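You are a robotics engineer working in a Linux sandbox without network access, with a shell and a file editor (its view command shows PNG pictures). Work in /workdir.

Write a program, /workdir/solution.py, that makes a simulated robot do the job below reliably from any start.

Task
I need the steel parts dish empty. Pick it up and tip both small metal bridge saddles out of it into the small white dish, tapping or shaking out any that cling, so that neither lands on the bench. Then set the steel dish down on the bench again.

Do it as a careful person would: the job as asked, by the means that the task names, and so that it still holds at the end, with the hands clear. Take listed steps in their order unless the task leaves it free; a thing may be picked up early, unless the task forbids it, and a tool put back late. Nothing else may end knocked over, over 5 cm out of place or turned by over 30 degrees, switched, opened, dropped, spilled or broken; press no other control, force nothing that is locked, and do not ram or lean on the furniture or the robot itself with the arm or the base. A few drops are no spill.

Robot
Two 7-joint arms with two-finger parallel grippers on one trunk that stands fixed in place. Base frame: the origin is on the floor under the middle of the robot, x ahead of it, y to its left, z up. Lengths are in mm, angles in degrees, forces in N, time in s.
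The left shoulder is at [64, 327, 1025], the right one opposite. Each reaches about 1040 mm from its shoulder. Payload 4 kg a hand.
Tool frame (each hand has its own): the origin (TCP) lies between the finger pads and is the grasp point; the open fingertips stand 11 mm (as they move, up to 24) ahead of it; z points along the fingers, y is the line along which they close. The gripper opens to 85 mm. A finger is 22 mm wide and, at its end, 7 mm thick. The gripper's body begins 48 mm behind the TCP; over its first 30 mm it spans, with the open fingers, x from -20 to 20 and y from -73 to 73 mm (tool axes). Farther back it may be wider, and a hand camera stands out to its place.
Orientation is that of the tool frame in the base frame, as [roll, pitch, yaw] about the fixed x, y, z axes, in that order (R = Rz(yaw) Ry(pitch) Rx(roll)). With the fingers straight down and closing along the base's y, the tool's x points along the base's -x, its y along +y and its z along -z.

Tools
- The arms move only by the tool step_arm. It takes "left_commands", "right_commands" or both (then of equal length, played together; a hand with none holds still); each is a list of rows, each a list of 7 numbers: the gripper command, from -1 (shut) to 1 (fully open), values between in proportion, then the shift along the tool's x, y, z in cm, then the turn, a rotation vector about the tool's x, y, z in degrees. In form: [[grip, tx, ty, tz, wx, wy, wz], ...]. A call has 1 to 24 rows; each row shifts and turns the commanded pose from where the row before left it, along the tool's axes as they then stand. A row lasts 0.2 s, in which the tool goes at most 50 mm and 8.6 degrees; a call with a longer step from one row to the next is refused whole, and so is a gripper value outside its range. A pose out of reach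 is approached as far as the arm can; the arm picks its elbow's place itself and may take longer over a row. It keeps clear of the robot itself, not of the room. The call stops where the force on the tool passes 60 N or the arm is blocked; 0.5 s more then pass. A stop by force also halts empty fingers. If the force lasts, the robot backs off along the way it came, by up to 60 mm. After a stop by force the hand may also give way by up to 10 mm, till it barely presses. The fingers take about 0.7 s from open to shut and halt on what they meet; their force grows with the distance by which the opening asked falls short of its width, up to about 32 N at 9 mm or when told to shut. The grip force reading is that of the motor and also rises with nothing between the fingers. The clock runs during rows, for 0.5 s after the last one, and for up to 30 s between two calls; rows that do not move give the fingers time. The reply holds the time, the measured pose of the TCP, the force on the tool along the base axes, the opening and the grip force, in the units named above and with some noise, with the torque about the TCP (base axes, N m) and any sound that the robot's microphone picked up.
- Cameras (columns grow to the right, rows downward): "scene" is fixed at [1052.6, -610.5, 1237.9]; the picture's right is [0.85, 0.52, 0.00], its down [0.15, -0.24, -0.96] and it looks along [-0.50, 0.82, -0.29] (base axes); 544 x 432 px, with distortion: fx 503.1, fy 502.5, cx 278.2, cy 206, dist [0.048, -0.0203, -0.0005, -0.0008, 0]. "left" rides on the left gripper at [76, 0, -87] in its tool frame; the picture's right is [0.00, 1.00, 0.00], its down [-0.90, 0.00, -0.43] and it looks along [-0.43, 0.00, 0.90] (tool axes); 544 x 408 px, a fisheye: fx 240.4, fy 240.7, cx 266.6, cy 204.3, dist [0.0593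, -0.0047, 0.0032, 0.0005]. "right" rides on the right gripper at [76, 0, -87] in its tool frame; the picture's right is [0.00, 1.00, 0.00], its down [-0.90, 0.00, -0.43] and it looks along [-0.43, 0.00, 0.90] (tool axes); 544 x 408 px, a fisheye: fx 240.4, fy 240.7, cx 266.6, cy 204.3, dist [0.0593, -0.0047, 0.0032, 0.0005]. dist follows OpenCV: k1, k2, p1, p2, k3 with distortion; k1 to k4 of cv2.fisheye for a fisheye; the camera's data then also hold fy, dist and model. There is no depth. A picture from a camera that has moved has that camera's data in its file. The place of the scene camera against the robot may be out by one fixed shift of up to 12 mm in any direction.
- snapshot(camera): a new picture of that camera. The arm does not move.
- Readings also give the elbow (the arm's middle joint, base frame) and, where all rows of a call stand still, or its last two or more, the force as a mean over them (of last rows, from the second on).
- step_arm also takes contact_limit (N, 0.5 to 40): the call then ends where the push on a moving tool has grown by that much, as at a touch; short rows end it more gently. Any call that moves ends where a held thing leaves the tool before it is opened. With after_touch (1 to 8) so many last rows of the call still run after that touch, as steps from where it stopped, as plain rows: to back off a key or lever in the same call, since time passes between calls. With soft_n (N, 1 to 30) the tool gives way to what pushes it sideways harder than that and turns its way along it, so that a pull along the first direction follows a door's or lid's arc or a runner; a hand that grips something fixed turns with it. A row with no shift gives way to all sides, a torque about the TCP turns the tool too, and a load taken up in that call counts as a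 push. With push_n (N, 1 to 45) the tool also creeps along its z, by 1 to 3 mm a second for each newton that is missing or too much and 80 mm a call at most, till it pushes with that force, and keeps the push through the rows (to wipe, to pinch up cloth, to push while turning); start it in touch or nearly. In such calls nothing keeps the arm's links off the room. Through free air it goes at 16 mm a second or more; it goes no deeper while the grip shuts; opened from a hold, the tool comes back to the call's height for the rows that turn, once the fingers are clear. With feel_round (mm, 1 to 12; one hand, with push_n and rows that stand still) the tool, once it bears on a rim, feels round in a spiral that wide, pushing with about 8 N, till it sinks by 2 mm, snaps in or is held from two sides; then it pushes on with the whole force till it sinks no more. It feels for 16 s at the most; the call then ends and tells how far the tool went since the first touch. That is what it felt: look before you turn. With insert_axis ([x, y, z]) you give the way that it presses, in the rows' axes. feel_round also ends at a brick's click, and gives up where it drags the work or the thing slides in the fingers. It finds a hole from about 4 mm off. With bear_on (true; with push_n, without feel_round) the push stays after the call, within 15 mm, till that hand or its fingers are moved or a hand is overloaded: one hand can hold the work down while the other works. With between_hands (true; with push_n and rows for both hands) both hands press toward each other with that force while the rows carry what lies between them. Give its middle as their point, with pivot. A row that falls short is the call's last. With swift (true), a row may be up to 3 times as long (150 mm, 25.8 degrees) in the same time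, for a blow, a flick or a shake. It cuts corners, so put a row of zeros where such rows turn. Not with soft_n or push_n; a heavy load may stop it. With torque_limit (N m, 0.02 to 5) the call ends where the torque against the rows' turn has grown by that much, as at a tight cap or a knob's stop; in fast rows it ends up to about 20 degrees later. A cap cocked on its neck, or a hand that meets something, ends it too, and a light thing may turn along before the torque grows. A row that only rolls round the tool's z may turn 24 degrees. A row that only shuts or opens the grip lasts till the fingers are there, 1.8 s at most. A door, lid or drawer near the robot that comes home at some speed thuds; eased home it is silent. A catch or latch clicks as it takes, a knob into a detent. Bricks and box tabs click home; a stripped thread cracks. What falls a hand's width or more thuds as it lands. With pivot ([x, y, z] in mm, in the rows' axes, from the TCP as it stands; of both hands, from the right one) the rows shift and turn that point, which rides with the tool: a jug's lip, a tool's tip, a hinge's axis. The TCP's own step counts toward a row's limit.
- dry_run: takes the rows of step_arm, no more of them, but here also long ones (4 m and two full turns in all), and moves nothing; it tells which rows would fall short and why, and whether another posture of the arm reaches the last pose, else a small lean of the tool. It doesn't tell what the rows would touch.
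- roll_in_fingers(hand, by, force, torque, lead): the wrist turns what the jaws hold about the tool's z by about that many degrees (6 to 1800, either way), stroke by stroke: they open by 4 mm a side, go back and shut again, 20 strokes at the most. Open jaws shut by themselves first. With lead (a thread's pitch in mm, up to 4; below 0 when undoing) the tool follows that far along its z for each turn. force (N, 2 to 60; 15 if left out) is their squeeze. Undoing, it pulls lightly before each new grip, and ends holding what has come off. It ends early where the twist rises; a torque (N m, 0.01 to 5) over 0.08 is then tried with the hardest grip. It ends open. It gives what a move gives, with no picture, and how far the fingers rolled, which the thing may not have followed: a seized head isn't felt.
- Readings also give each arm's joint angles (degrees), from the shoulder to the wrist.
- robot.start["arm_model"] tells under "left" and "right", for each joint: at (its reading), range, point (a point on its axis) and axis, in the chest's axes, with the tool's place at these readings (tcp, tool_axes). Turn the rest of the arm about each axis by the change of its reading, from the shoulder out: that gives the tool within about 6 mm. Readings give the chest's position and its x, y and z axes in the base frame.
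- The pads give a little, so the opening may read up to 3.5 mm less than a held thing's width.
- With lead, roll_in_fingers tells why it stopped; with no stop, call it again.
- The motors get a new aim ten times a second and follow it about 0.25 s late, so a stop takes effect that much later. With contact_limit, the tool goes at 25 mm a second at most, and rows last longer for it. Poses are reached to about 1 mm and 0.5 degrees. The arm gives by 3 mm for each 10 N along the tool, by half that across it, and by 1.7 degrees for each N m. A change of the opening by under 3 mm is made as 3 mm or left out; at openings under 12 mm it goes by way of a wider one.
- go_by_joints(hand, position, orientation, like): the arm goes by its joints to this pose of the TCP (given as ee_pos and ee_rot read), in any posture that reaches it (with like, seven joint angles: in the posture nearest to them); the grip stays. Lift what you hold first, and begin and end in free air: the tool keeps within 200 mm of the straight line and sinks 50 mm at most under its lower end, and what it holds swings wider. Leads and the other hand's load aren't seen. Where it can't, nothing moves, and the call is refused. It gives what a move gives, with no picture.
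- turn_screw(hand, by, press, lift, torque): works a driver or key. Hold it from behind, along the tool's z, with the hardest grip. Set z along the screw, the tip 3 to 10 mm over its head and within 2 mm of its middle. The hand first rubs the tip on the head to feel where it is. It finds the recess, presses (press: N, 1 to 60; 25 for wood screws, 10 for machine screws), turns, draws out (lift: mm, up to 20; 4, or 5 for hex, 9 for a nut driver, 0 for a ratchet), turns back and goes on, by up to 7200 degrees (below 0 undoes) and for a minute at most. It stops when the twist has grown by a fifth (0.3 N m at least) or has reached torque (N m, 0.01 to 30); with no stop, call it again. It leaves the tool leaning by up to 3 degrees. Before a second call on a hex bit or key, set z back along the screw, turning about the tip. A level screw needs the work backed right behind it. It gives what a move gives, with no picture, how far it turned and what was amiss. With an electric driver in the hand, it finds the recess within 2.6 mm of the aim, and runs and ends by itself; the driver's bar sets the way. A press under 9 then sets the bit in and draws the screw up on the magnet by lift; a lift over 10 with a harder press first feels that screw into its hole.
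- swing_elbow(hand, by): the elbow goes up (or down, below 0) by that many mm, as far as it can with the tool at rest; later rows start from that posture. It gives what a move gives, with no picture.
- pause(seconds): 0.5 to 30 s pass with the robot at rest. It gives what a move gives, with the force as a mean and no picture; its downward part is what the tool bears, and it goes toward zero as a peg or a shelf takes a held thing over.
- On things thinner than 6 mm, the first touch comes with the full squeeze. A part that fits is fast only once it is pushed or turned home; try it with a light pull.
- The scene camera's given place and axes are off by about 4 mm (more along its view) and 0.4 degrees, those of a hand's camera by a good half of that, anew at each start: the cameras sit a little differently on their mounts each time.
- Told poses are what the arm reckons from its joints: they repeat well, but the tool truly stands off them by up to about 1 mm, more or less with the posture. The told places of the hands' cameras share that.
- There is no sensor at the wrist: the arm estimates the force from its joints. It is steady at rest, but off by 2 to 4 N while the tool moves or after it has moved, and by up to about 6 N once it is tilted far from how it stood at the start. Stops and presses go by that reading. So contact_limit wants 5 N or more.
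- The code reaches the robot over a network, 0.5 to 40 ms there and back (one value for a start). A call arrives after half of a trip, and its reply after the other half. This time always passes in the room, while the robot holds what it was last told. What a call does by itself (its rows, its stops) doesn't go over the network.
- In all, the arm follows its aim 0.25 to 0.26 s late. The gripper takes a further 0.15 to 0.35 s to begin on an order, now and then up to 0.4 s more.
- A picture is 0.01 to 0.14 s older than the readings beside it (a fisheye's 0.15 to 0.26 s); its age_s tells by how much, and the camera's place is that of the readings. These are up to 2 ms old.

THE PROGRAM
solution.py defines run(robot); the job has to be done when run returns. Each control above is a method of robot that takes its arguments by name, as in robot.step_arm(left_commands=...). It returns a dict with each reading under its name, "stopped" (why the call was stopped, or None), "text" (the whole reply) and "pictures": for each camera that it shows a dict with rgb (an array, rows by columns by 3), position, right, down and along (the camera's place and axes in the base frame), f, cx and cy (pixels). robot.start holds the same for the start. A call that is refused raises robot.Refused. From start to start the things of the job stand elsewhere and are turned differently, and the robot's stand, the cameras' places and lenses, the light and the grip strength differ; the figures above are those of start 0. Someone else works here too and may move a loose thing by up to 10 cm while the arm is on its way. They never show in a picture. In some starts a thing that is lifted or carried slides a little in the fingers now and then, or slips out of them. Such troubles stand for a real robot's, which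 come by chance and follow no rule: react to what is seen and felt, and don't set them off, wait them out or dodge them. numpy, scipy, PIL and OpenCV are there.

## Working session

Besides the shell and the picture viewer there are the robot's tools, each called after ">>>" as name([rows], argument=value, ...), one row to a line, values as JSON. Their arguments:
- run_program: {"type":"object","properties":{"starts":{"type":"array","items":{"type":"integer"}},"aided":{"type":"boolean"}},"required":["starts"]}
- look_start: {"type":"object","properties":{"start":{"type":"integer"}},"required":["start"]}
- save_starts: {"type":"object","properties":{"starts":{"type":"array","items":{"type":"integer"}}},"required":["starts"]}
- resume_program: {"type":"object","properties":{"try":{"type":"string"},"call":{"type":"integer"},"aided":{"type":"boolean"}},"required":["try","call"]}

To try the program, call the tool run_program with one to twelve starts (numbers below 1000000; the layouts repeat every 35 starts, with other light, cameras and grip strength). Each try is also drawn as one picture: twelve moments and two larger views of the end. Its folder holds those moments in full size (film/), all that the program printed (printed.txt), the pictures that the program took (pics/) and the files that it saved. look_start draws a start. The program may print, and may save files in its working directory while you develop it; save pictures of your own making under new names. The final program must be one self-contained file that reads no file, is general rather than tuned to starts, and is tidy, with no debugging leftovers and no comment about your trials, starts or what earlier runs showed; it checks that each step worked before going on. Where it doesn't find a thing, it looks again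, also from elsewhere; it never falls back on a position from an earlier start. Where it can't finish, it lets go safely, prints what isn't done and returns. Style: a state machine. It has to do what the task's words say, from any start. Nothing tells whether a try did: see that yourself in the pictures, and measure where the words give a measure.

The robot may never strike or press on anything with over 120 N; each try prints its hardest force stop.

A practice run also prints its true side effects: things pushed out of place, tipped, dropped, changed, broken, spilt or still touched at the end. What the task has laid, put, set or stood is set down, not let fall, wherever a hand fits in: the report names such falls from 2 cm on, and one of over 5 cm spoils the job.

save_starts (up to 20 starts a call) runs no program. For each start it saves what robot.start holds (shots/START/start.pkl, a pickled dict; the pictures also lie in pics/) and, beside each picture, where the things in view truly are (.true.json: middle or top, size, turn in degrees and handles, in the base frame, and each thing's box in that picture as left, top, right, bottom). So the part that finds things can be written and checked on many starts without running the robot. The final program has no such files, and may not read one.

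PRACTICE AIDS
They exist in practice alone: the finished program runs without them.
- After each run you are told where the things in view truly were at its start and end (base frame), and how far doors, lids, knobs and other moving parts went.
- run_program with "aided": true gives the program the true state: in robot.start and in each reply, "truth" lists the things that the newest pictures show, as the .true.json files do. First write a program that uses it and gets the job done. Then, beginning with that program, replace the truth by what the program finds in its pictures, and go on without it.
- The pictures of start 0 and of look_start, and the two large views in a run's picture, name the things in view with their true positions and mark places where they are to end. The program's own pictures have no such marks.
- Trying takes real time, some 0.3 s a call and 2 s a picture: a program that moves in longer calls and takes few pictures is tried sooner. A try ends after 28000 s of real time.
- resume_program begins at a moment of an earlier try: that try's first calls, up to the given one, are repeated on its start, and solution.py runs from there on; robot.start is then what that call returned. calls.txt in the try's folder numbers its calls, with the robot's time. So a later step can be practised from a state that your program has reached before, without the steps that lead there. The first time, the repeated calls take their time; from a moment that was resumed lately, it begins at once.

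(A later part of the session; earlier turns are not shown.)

>>> run_program(starts=[39,40,42,50])

```text
start 39: the program ran to its end; ended at 81 s after 52 calls; force stops 0; side effects: none; picture: runs/008_start39/film.png
truly, at the start (base frame, mm): steel parts dish middle [900.0, -50.0, 865.0], turned -90.0 degrees; small oil dish middle [845.0, 193.0, 864.0], turned -84.0 degrees; bridge saddle middle [900.0, -65.0, 867.0], turned -90.0 degrees; bridge saddle middle [900.0, -35.0, 867.0], turned -90.0 degrees
truly, at the end (base frame, mm): steel parts dish middle [898.0, -50.0, 865.0], turned -100.0 degrees; small oil dish middle [845.0, 193.0, 864.0], turned -84.0 degrees; bridge saddle middle [845.0, 194.0, 857.0], turned 66.0 degrees; bridge saddle middle [831.0, 203.0, 859.0], turned -6.0 degrees
truly, parts that move: low e tuning key turns from 0 (shut) to 360 (open) degrees: 0 at the start, 0 to 0 on the way, 0 at the end; felt polishing wheel turns from 0 (shut) to 360 (open) degrees: -0 at the start, -0 to -0 on the way, -0 at the end; a string tuning key turns from 0 (shut) to 360 (open) degrees: 0 at the start, 0 to 0 on the way, 0 at the end
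The steel dish has slid in the fingers; setting it down for a new grip.
Done: the steel dish stands empty on the bench, and the white dish has its saddles.

start 40: the program ran to its end; ended at 61 s after 36 calls; force stops 0; side effects: none; picture: runs/008_start40/film.png
truly, at the start (base frame, mm): steel parts dish middle [850.0, -150.0, 865.0], turned -90.0 degrees; small oil dish middle [740.0, -16.0, 864.0], turned 67.0 degrees; bridge saddle middle [850.0, -165.0, 867.0], turned -90.0 degrees; bridge saddle middle [850.0, -135.0, 867.0], turned -90.0 degrees
truly, at the end (base frame, mm): steel parts dish middle [849.0, -151.0, 865.0], turned -93.0 degrees; small oil dish middle [740.0, -16.0, 864.0], turned 67.0 degrees
truly, parts that move: felt polishing wheel turns from 0 (shut) to 360 (open) degrees: -0 at the start, -0 to -0 on the way, -0 at the end
Done: the steel dish stands empty on the bench, and the white dish has its saddles.

start 42: the program ran to its end; ended at 62 s after 36 calls; force stops 0; side effects: none; picture: runs/008_start42/film.png
truly, at the start (base frame, mm): steel parts dish middle [900.0, -50.0, 865.0], turned -90.0 degrees; small oil dish middle [958.0, 186.0, 864.0], turned -104.0 degrees; bridge saddle middle [900.0, -65.0, 867.0], turned -90.0 degrees; bridge saddle middle [900.0, -35.0, 867.0], turned -90.0 degrees
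truly, at the end (base frame, mm): steel parts dish middle [899.0, -48.0, 865.0], turned -92.0 degrees; small oil dish middle [958.0, 186.0, 864.0], turned -104.0 degrees; bridge saddle middle [950.0, 192.0, 859.0], turned -51.0 degrees; bridge saddle middle [943.0, 177.0, 864.0], turned 25.0 degrees
truly, parts that move: felt polishing wheel turns from 0 (shut) to 360 (open) degrees: -0 at the start, -0 to -0 on the way, -0 at the end; low e tuning key turns from 0 (shut) to 360 (open) degrees: 0 at the start, 0 to 0 on the way, 0 at the end; a string tuning key turns from 0 (shut) to 360 (open) degrees: 0 at the start, 0 to 0 on the way, 0 at the end; rotary tool switch slides from 0 (shut) to 8 (open) mm: 0 at the start, 0 to 0 on the way, 0 at the end
Done: the steel dish stands empty on the bench, and the white dish has its saddles.

start 50: the program ran to its end; ended at 82 s after 52 calls; force stops 0; side effects: none; picture: runs/008_start50/film.png
truly, at the start (base frame, mm): steel parts dish middle [900.0, -150.0, 865.0], turned -90.0 degrees; small oil dish middle [903.0, 110.0, 864.0], turned 36.0 degrees; bridge saddle middle [900.0, -165.0, 867.0], turned -90.0 degrees; bridge saddle middle [900.0, -135.0, 867.0], turned -90.0 degrees
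truly, at the end (base frame, mm): steel parts dish middle [900.0, -151.0, 865.0], turned -87.0 degrees; small oil dish middle [855.0, 87.0, 864.0], turned 33.0 degrees
truly, parts that move: low e tuning key turns from 0 (shut) to 360 (open) degrees: 0 at the start, 0 to 0 on the way, 0 at the end; a string tuning key turns from 0 (shut) to 360 (open) degrees: 0 at the start, 0 to 0 on the way, 0 at the end; felt polishing wheel turns from 0 (shut) to 360 (open) degrees: -0 at the start, -0 to -0 on the way, -0 at the end
The steel dish has slid in the fingers; setting it down for a new grip.
Done: the steel dish stands empty on the bench, and the white dish has its saddles.
```

```bash
cd /workdir && cut -c1-170 runs/008_start50/log.txt; grep -v '^   \(mv\|fit\|rim\)' runs/008_start39/log.txt | tr '\n' ';' | cut -c1-2000
```

```text
FIND t 0.0
   rim 0 steel [910.0, -161.0, 879.5] score 0.6
   rim 0 white [912.7, 93.7, 878.0] score 0.74
LOOK t 0.0
   mv r 9.4 True [0.5, 0.2] [27, 60, 2, 42, -3, 33, 2] F [-0.2, 0.4, 1.2] 
   rim 1 white [888.4, 102.4, 878.0] score 0.8
   fit 1 white [889.1, 103.0, 877.5] d [0.7, 0.6, -0.5] tilt 0 sup 1.0
   pinch right 1 55 False
CHECK t 9.4
   mv r 11.6 True [1.5, 0.1] [12, 48, 2, 68, -4, 19, 4] F [-0.5, 0.3, 1.8] 
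   rim 2 steel [902.5, -149.0, 879.5] score 0.7
   fit 2 steel [902.6, -149.7, 879.9] d [0.1, -0.7, 0.4] tilt 0 sup 1.0
   pinch right 1 55 False
GRASP t 11.6
   mv r 14.2 True [1.2, 0.3] [0, 52, -13, 77, -12, -6, -1] F [-0.8, 0.6, 2.2] 
   rim 3 steel [901.1, -149.7, 879.9] score 0.76
   fit 3 steel [900.8, -151.4, 881.3] d [-0.3, -1.7, 1.4] tilt 0 sup 1.0
   mv r 16.7 True [0.2, 0.2] [0, 55, -14, 78, -12, -10, -1] F [-0.2, 0.1, 3.5] 
   mv r 17.8 True [1.0, 0.2] [0, 55, -14, 78, -12, -10, -1] F [-0.1, 0.4, 3.5] 
   mv r 20.9 False [11.6, 0.6] [0, 56, -14, 78, -12, -12, -1] F [0.4, 2.0, 4.0] stopped in row 13 (right hand): the force on the tool changed by as much as was asked; the
   mv r 21.6 True [1.6, 0.5] [0, 56, -13, 78, -12, -10, -1] F [1.1, 2.7, 4.5] 
   mv r 23.2 True [1.9, 0.5] [0, 56, -13, 78, -12, -10, -1] F [0.6, 2.3, 5.3] 
   fit 4 steel [900.8, -147.6, 882.3] d [-3.8, -0.1, 4.2] tilt 1 sup 0.88
   mv r 24.7 True [2.7, 0.8] [2, 54, -10, 77, -13, -6, -1] F [-1.4, 0.6, -1.3] 
   bench 848.6 shift 5.2 w 5.7 36.3 hold [-6.1, 2.9, -2.0]
CARRY t 24.7
   fit 5 steel [898.9, -153.7, 886.1] d [5.7, -2.9, -5.0] tilt 4 sup 0.98
   hold [5.7, -2.9, -5.0] 4 w 5.2 slide 3.5
   rim 5 white [858.8, 80.2, 876.6] score 0.82
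   fit 5 white [859.3, 81.0, 876.5] d [0.5, 0.8, -0.1] tilt 0 sup 1.0
   mv r 26.8 True [2.0, 0.5] [12, 55, -5, 69, -15, 5, -3] F [-0.6, 1.5, -1.2] 
CARRY t 26.8
   fit 6 steel [881.7, -38.3, 890.4] d [-0.1, 0.5, -1.6] tilt 1 sup 1.0
   hold [5.6, -2.3, -6.6] 5 w 5.2 slide 4.3
   rim 6 white [857.5, 83.7, 876.6] score 0.82
   fit 6 white [858.1, 85.5, 875.8] d [0.6, 1.8, -0.8] tilt 0 sup 1.0
PRINT The steel dish has slid in the fingers; setting it down for a new grip.
SET_DOWN t 26.8
   mv r 27.8 True [2.8, 0.5] [13, 55, -4, 69, -15, 5, -4] F [-0.1, 1.2, -1.7] 
   mv r 30.8 False [18.7, 0.1] [12, 56, -5, 70, -15, 3, -3] F [-0.4, 0.1, 1.5] stopped in row 13 (right hand): the force on the tool changed by as much as was asked; the
   mv r 31.9 True [0.9, 0.6] [13, 56, -4, 69, -15, 4, -4] F [0.3, 0.4, 1.1] 
   mv r 33.5 True [2.0, 0.6] [13, 53, -3, 67, -15, 10, -4] F [-0.8, -0.7, 1.8] 
CHECK t 33.5
   mv r 35.2 True [1.4, 0.5] [20, 50, 2, 64, -5, 22, 4] F [-0.5, -0.5, 1.5] 
   rim 7 steel [879.1, -41.3, 878.1] score 0.59
   fit 7 steel [880.3, -40.7, 874.7] d [1.1, 0.7, -3.4] tilt 0 sup 1.0
   pinch right 1 45 False
GRASP t 35.2
   mv r 37.1 True [0.6, 0.6] [14, 53, 0, 65, -16, 15, -8] F [-1.9, 0.5, 2.3] 
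   rim 8 steel [880.3, -39.2, 874.7] score 0.73
   fit 8 steel [879.5, -40.4, 876.0] d [-0.8, -1.2, 1.3] tilt 0 sup 1.0
   mv r 38.9 True [1.1, 0.6] [15, 56, -1, 66, -16, 11, -8] F [-0.3, -0.1, 1.3] 
   mv r 40.0 True [1.0, 0.6] [15, 56, -1, 66, -16, 11, -8] F [-0.3, 0.0, 1.4] 
   mv r 42.1 False [17.6, 0.6] [15, 56, -1, 66, -16, 10, -8] F [0.2, 0.2, 2.5] stopped in row 8 (right hand): the force on the tool changed by as much as was asked; the 
   mv r 42.9 True [0.5, 0.2] [14, 56, -2, 67, -16, 10, -7] F [0.1, 0.9, 2.0] 
   mv r 44.0 True [1.6, 0.1] [14, 56, -2, 67, -16, 9, -7] F [1.0, 3.4, 3.6] 
   fit 9 steel [879.1, -41.5, 876.6] d [1.1, -0.4, -2.1] tilt 1 sup 1.0
   mv r 45.6 True [0.5, 0.3] [16, 55, 1, 65, -16, 13, -9] F [-1.5, -0.4, -0.3] 
   bench 848.6 shift 3.5 w 5.2 35.9 hold [1.8, -1.4, -2.3]
CARRY t 45.6
   fit 10 steel [880.3, -41.4, 889.7] d [-0.8, 1.6, -2.7] tilt 1 sup 1.0
   hold [-0.8, 1.6, -2.7] 1 w 5.2 slide 1.4
   rim 10 white [857.8, 85.2, 876.6] score 0.82
   fit 10 white [857.8, 85.4, 876.2] d [0.0, 0.2, -0.4] tilt 0 sup 1.0
TILT t 45.6
   mv r 49.8 True [0.7, 0.2] [20, 61, -9, 45, 10, 18, 49] F [-1.0, 0.0, -1.3] 
   fit 11 steel [898.3, 65.9, 933.4] d [1.9, -1.4, 2.6] tilt 62 sup 0.95
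   hold [1.1, 0.1, -0.2] 3 w 5.2 slide 0.1
   rim 11 white [859.0, 88.1, 876.6] score 0.76
   fit 11 white [859.3, 87.9, 876.2] d [0.3, -0.2, -0.4] tilt 0 sup 1.0
POUR t 49.8
   mv r 53.4 True [0.4, 0.2] [44, 64, 27, 81, -6, -49, 68] F [-0.6, -0.5, -0.4] 
   fit 12 steel [852.7, 91.2, 925.5] d [-2.4, 1.8, -1.2] tilt 107 sup 0.98
   hold [-1.2, 2.0, -1.4] 1 w 5.2 slide 0.7
   parts 12 steel False
LEVEL t 53.4
   mv r 59.7 True [0.8, 0.2] [13, 54, -4, 67, -2, 10, -19] F [0.0, 0.5, -0.9] 
CARRY t 59.7
   fit 13 steel [879.2, -42.4, 890.8] d [0.2, -0.1, -1.9] tilt 3 sup 0.98
   hold [-1.0, 1.8, -3.3] 2 w 4.8 slide 2.4
   rim 13 white [857.5, 84.6, 876.6] score 0.82
   fit 13 white [857.7, 85.3, 876.4] d [0.2, 0.7, -0.2] tilt 0 sup 1.0
   mv r 61.7 True [0.8, 0.2] [6, 54, -4, 65, -4, 15, -18] F [-0.8, 1.1, -0.6] 
CARRY t 61.7
   fit 14 steel [903.1, -149.3, 891.6] d [-0.2, 0.8, -0.7] tilt 0 sup 0.95
   hold [-1.2, 2.7, -3.9] 2 w 4.8 slide 2.8
   rim 14 white [857.4, 80.5, 876.6] score 0.8
   fit 14 white [858.1, 81.0, 876.4] d [0.7, 0.6, -0.2] tilt 0 sup 1.0
SET_DOWN t 61.7
   mv r 62.8 True [0.3, 0.1] [5, 54, -5, 66, -4, 13, -18] F [-1.3, 0.2, 0.0] 
   mv r 65.6 False [21.4, 0.1] [5, 55, -5, 67, -4, 12, -18] F [-1.7, 0.4, 2.4] stopped in row 12 (right hand): the force on the tool changed by as much as was asked; the
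   mv r 66.8 True [1.0, 0.0] [5, 55, -5, 67, -4, 12, -18] F [-1.8, 0.5, 2.9] 
   mv r 68.3 True [1.1, 0.0] [4, 52, -6, 65, -4, 17, -17] F [-1.4, 1.2, 2.0] 
CHECK t 68.3
   mv r 70.0 True [1.3, 0.3] [10, 48, -4, 68, 8, 19, -5] F [-2.3, 0.2, 2.0] 
   rim 15 steel [902.6, -151.2, 878.1] score 0.65
   fit 15 steel [903.2, -150.5, 876.1] d [0.6, 0.7, -2.0] tilt 0 sup 1.0
   parts 15 steel False
   pinch right 1 45 False
CONFIRM t 70.0
   mv r 72.3 True [1.4, 0.4] [25, 53, -5, 58, 9, 24, -6] F [-0.9, 0.5, 1.6] 
   rim 16 white [857.8, 88.2, 876.6] score 0.81
   fit 16 white [858.2, 87.9, 875.4] d [0.4, -0.3, -1.2] tilt 0 sup 1.0
   parts 16 white True
PRINT Done: the steel dish stands empty on the bench, and the white dish has its saddles.
   mv r 73.6 True [1.4, 0.4] [25, 50, -7, 48, 8, 38, -4] F [-1.0, -1.3, 2.1] 
END {'FIND': 1, 'LOOK': 1, 'CHECK': 3, 'GRASP': 2, 'CARRY': 5, 'SET_DOWN': 2, 'TILT': 1, 'POUR': 1, 'LEVEL': 1, 'CONFIRM': 1}
FIND t 0.0;LOOK t 0.0;   pinch left 1 40 False;CHECK t 9.6;   pinch left 1 45 False;GRASP t 12.0;   bench 848.9 shift 1.8 w 5.7 27.2 hold [1.6, -2.5, -2.3];CARRY t 23.0;   hold [0.1, -0.5, -1.4] 2 w 5.7 slide 0.7;CARRY t 25.0;   hold [1.8, 4.9, -0.8] 16 w 3.4 slide 5.0;PRINT The steel dish has slid in the fingers; setting it down for a new grip.;SET_DOWN t 25.0;CHECK t 32.7;   pinch left 1 40 False;GRASP t 34.8;   bench 848.9 shift 1.0 w 4.9 26.8 hold [2.5, -0.8, -1.5];CARRY t 44.9;   hold [0.0, 0.2, -1.5] 1 w 4.9 slide 0.8;TILT t 44.9;   hold [-1.0, 0.2, -4.8] 3 w 4.2 slide 3.8;POUR t 49.1;   hold [-2.6, -0.1, -0.7] 3 w 4.6 slide 1.0;   parts 12 steel False;LEVEL t 52.9;CARRY t 59.2;   hold [-1.0, 3.0, -4.6] 6 w 4.2 slide 3.7;CARRY t 61.4;   hold [-1.0, 2.7, -4.2] 7 w 4.2 slide 3.5;SET_DOWN t 61.4;CHECK t 67.3;   parts 15 steel False;   pinch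 left 1 40 False;CONFIRM t 69.4;   parts 16 white True;PRINT Done: the steel dish stands empty on the bench, and the white dish has its saddles.;END {'FIND': 1, 'LOOK': 1, 'CHECK': 3, 'GRASP': 2, 'CARRY': 5, 'SET_DOWN': 2, 'TILT': 1, 'POUR': 1, 'LEVEL': 1, 'CONFIRM': 1};
```

View /workdir/runs/008_start50/film.png

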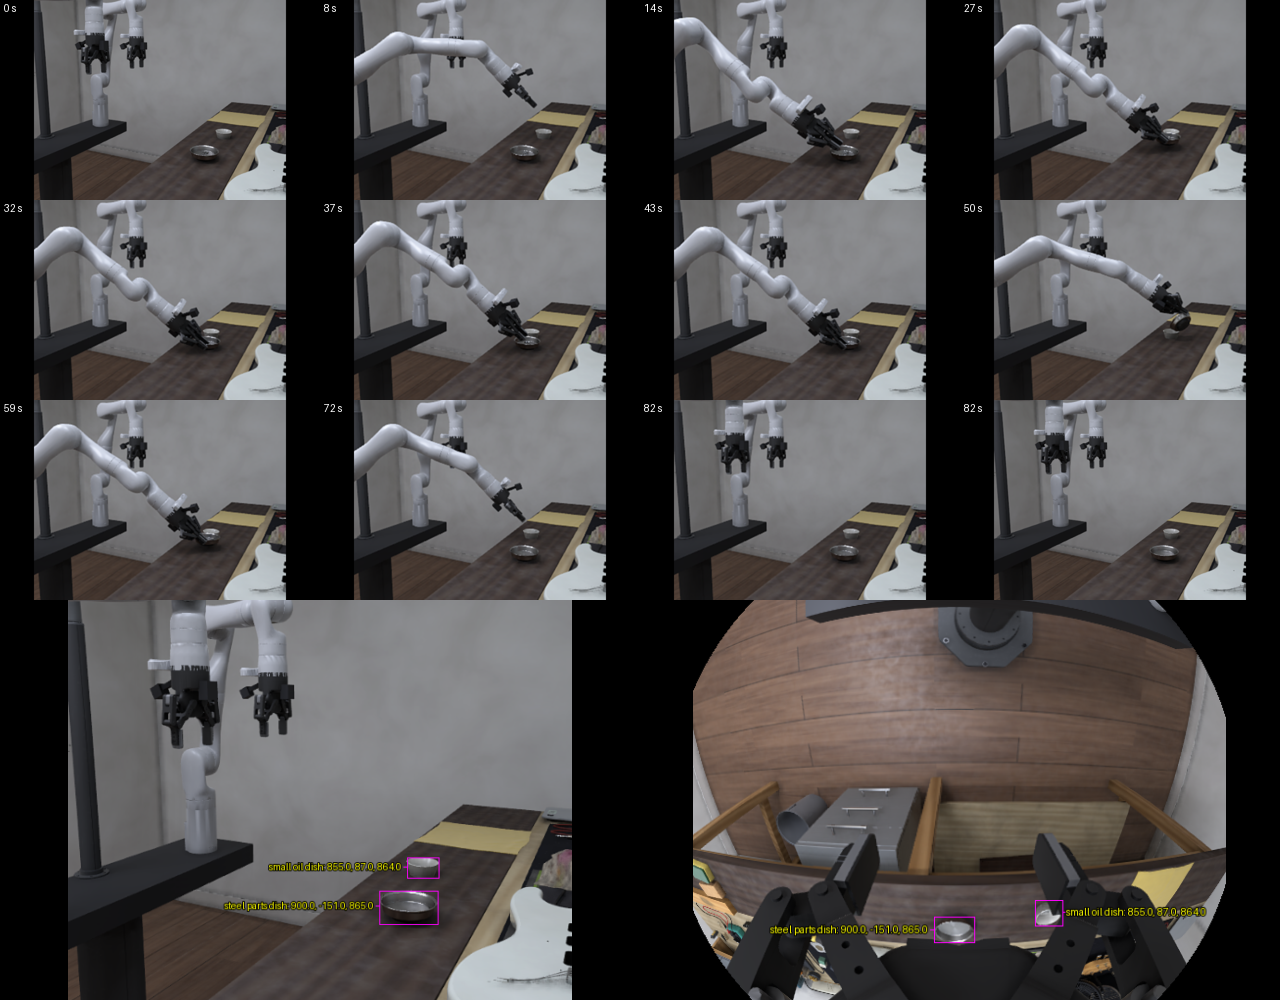

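```bash
cd /workdir && cat > dev/ov.py <<'EOF'
import sys, cv2, numpy as np
# usage: ov.py cols scale crop(x0,y0,x1,y1|full) run:idx ...
cols=int(sys.argv[1]); sc=float(sys.argv[2]); crop=sys.argv[3]
ims=[]
for a in sys.argv[4:]:
    r,ii=a.split(':')
    for i in ii.split(','):
        im=cv2.imread(f'runs/{r}/ov_{int(i):02d}.jpg')[:408]
        if crop!='full': x0,y0,x1,y1=map(int,crop.split(',')); im=im[y0:y1,x0:x1]
        im=cv2.resize(im,None,fx=sc,fy=sc,interpolation=cv2.INTER_CUBIC if sc>1 else cv2.INTER_AREA); cv2.putText(im,f'{r[4:]}:{i}',(3,14),0,0.5,(0,255,255),1); ims.append(im)
while len(ims)%cols: ims.append(np.zeros_like(ims[0]))
cv2.imwrite('/tmp/m1.png',np.vstack([np.hstack(ims[i:i+cols]) for i in range(0,len(ims),cols)]))
EOF
python3 dev/ov.py 4 2 80,140,310,340 008_start50:4,5,9,16 008_start39:4,5,6,11; grep -h -A2 -B2 'bench' runs/008_*/log.txt | grep -v mv | grep -v CARRY | cut -c1-150
```

```text
   fit 4 steel [897.1, -48.9, 880.0] d [1.8, -3.3, 1.6] tilt 1 sup 0.95
   bench 848.9 shift 1.8 w 5.7 27.2 hold [1.6, -2.5, -2.3]
   fit 5 steel [896.9, -49.6, 890.4] d [0.1, -0.5, -1.4] tilt 2 sup 1.0
--
   fit 9 steel [872.5, 75.7, 877.7] d [1.1, -1.3, -0.8] tilt 0 sup 0.95
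   bench 848.9 shift 1.0 w 4.9 26.8 hold [2.5, -0.8, -1.5]
   fit 10 steel [872.0, 75.7, 890.7] d [0.0, 0.2, -1.5] tilt 1 sup 0.98
--
   fit 16 white [845.8, 191.6, 875.8] d [0.1, 0.3, -1.1] tilt 0 sup 1.0
   parts 16 white True
PRINT Done: the steel dish stands empty on the bench, and the white dish has its saddles.
--
   fit 4 steel [852.5, -152.3, 882.3] d [-0.2, 1.4, 3.3] tilt 0 sup 1.0
   bench 849.5 shift 3.7 w 5.3 32.0 hold [1.2, 2.2, -1.4]
   fit 5 steel [854.3, -151.1, 892.6] d [0.2, 0.2, -1.1] tilt 1 sup 0.98
--
   fit 12 white [742.8, -14.4, 878.6] d [-0.7, 0.2, 1.0] tilt 0 sup 1.0
   parts 12 white True
PRINT Done: the steel dish stands empty on the bench, and the white dish has its saddles.
--
   fit 4 steel [899.7, -46.6, 883.7] d [2.4, 2.6, 4.8] tilt 1 sup 1.0
   bench 849.3 shift 5.5 w 5.5 24.5 hold [1.4, 1.0, -1.7]
   fit 5 steel [900.9, -48.6, 890.1] d [-0.8, -0.2, -2.7] tilt 2 sup 1.0
--
   fit 12 white [961.7, 185.3, 874.2] d [0.5, -0.8, -3.2] tilt 0 sup 1.0
   parts 12 white True
PRINT Done: the steel dish stands empty on the bench, and the white dish has its saddles.
--
   fit 4 steel [900.8, -147.6, 882.3] d [-3.8, -0.1, 4.2] tilt 1 sup 0.88
   bench 848.6 shift 5.2 w 5.7 36.3 hold [-6.1, 2.9, -2.0]
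   fit 5 steel [898.9, -153.7, 886.1] d [5.7, -2.9, -5.0] tilt 4 sup 0.98
--
   fit 9 steel [879.1, -41.5, 876.6] d [1.1, -0.4, -2.1] tilt 1 sup 1.0
   bench 848.6 shift 3.5 w 5.2 35.9 hold [1.8, -1.4, -2.3]
   fit 10 steel [880.3, -41.4, 889.7] d [-0.8, 1.6, -2.7] tilt 1 sup 1.0
--
   fit 16 white [858.2, 87.9, 875.4] d [0.4, -0.3, -1.2] tilt 0 sup 1.0
   parts 16 white True
PRINT Done: the steel dish stands empty on the bench, and the white dish has its saddles.
```

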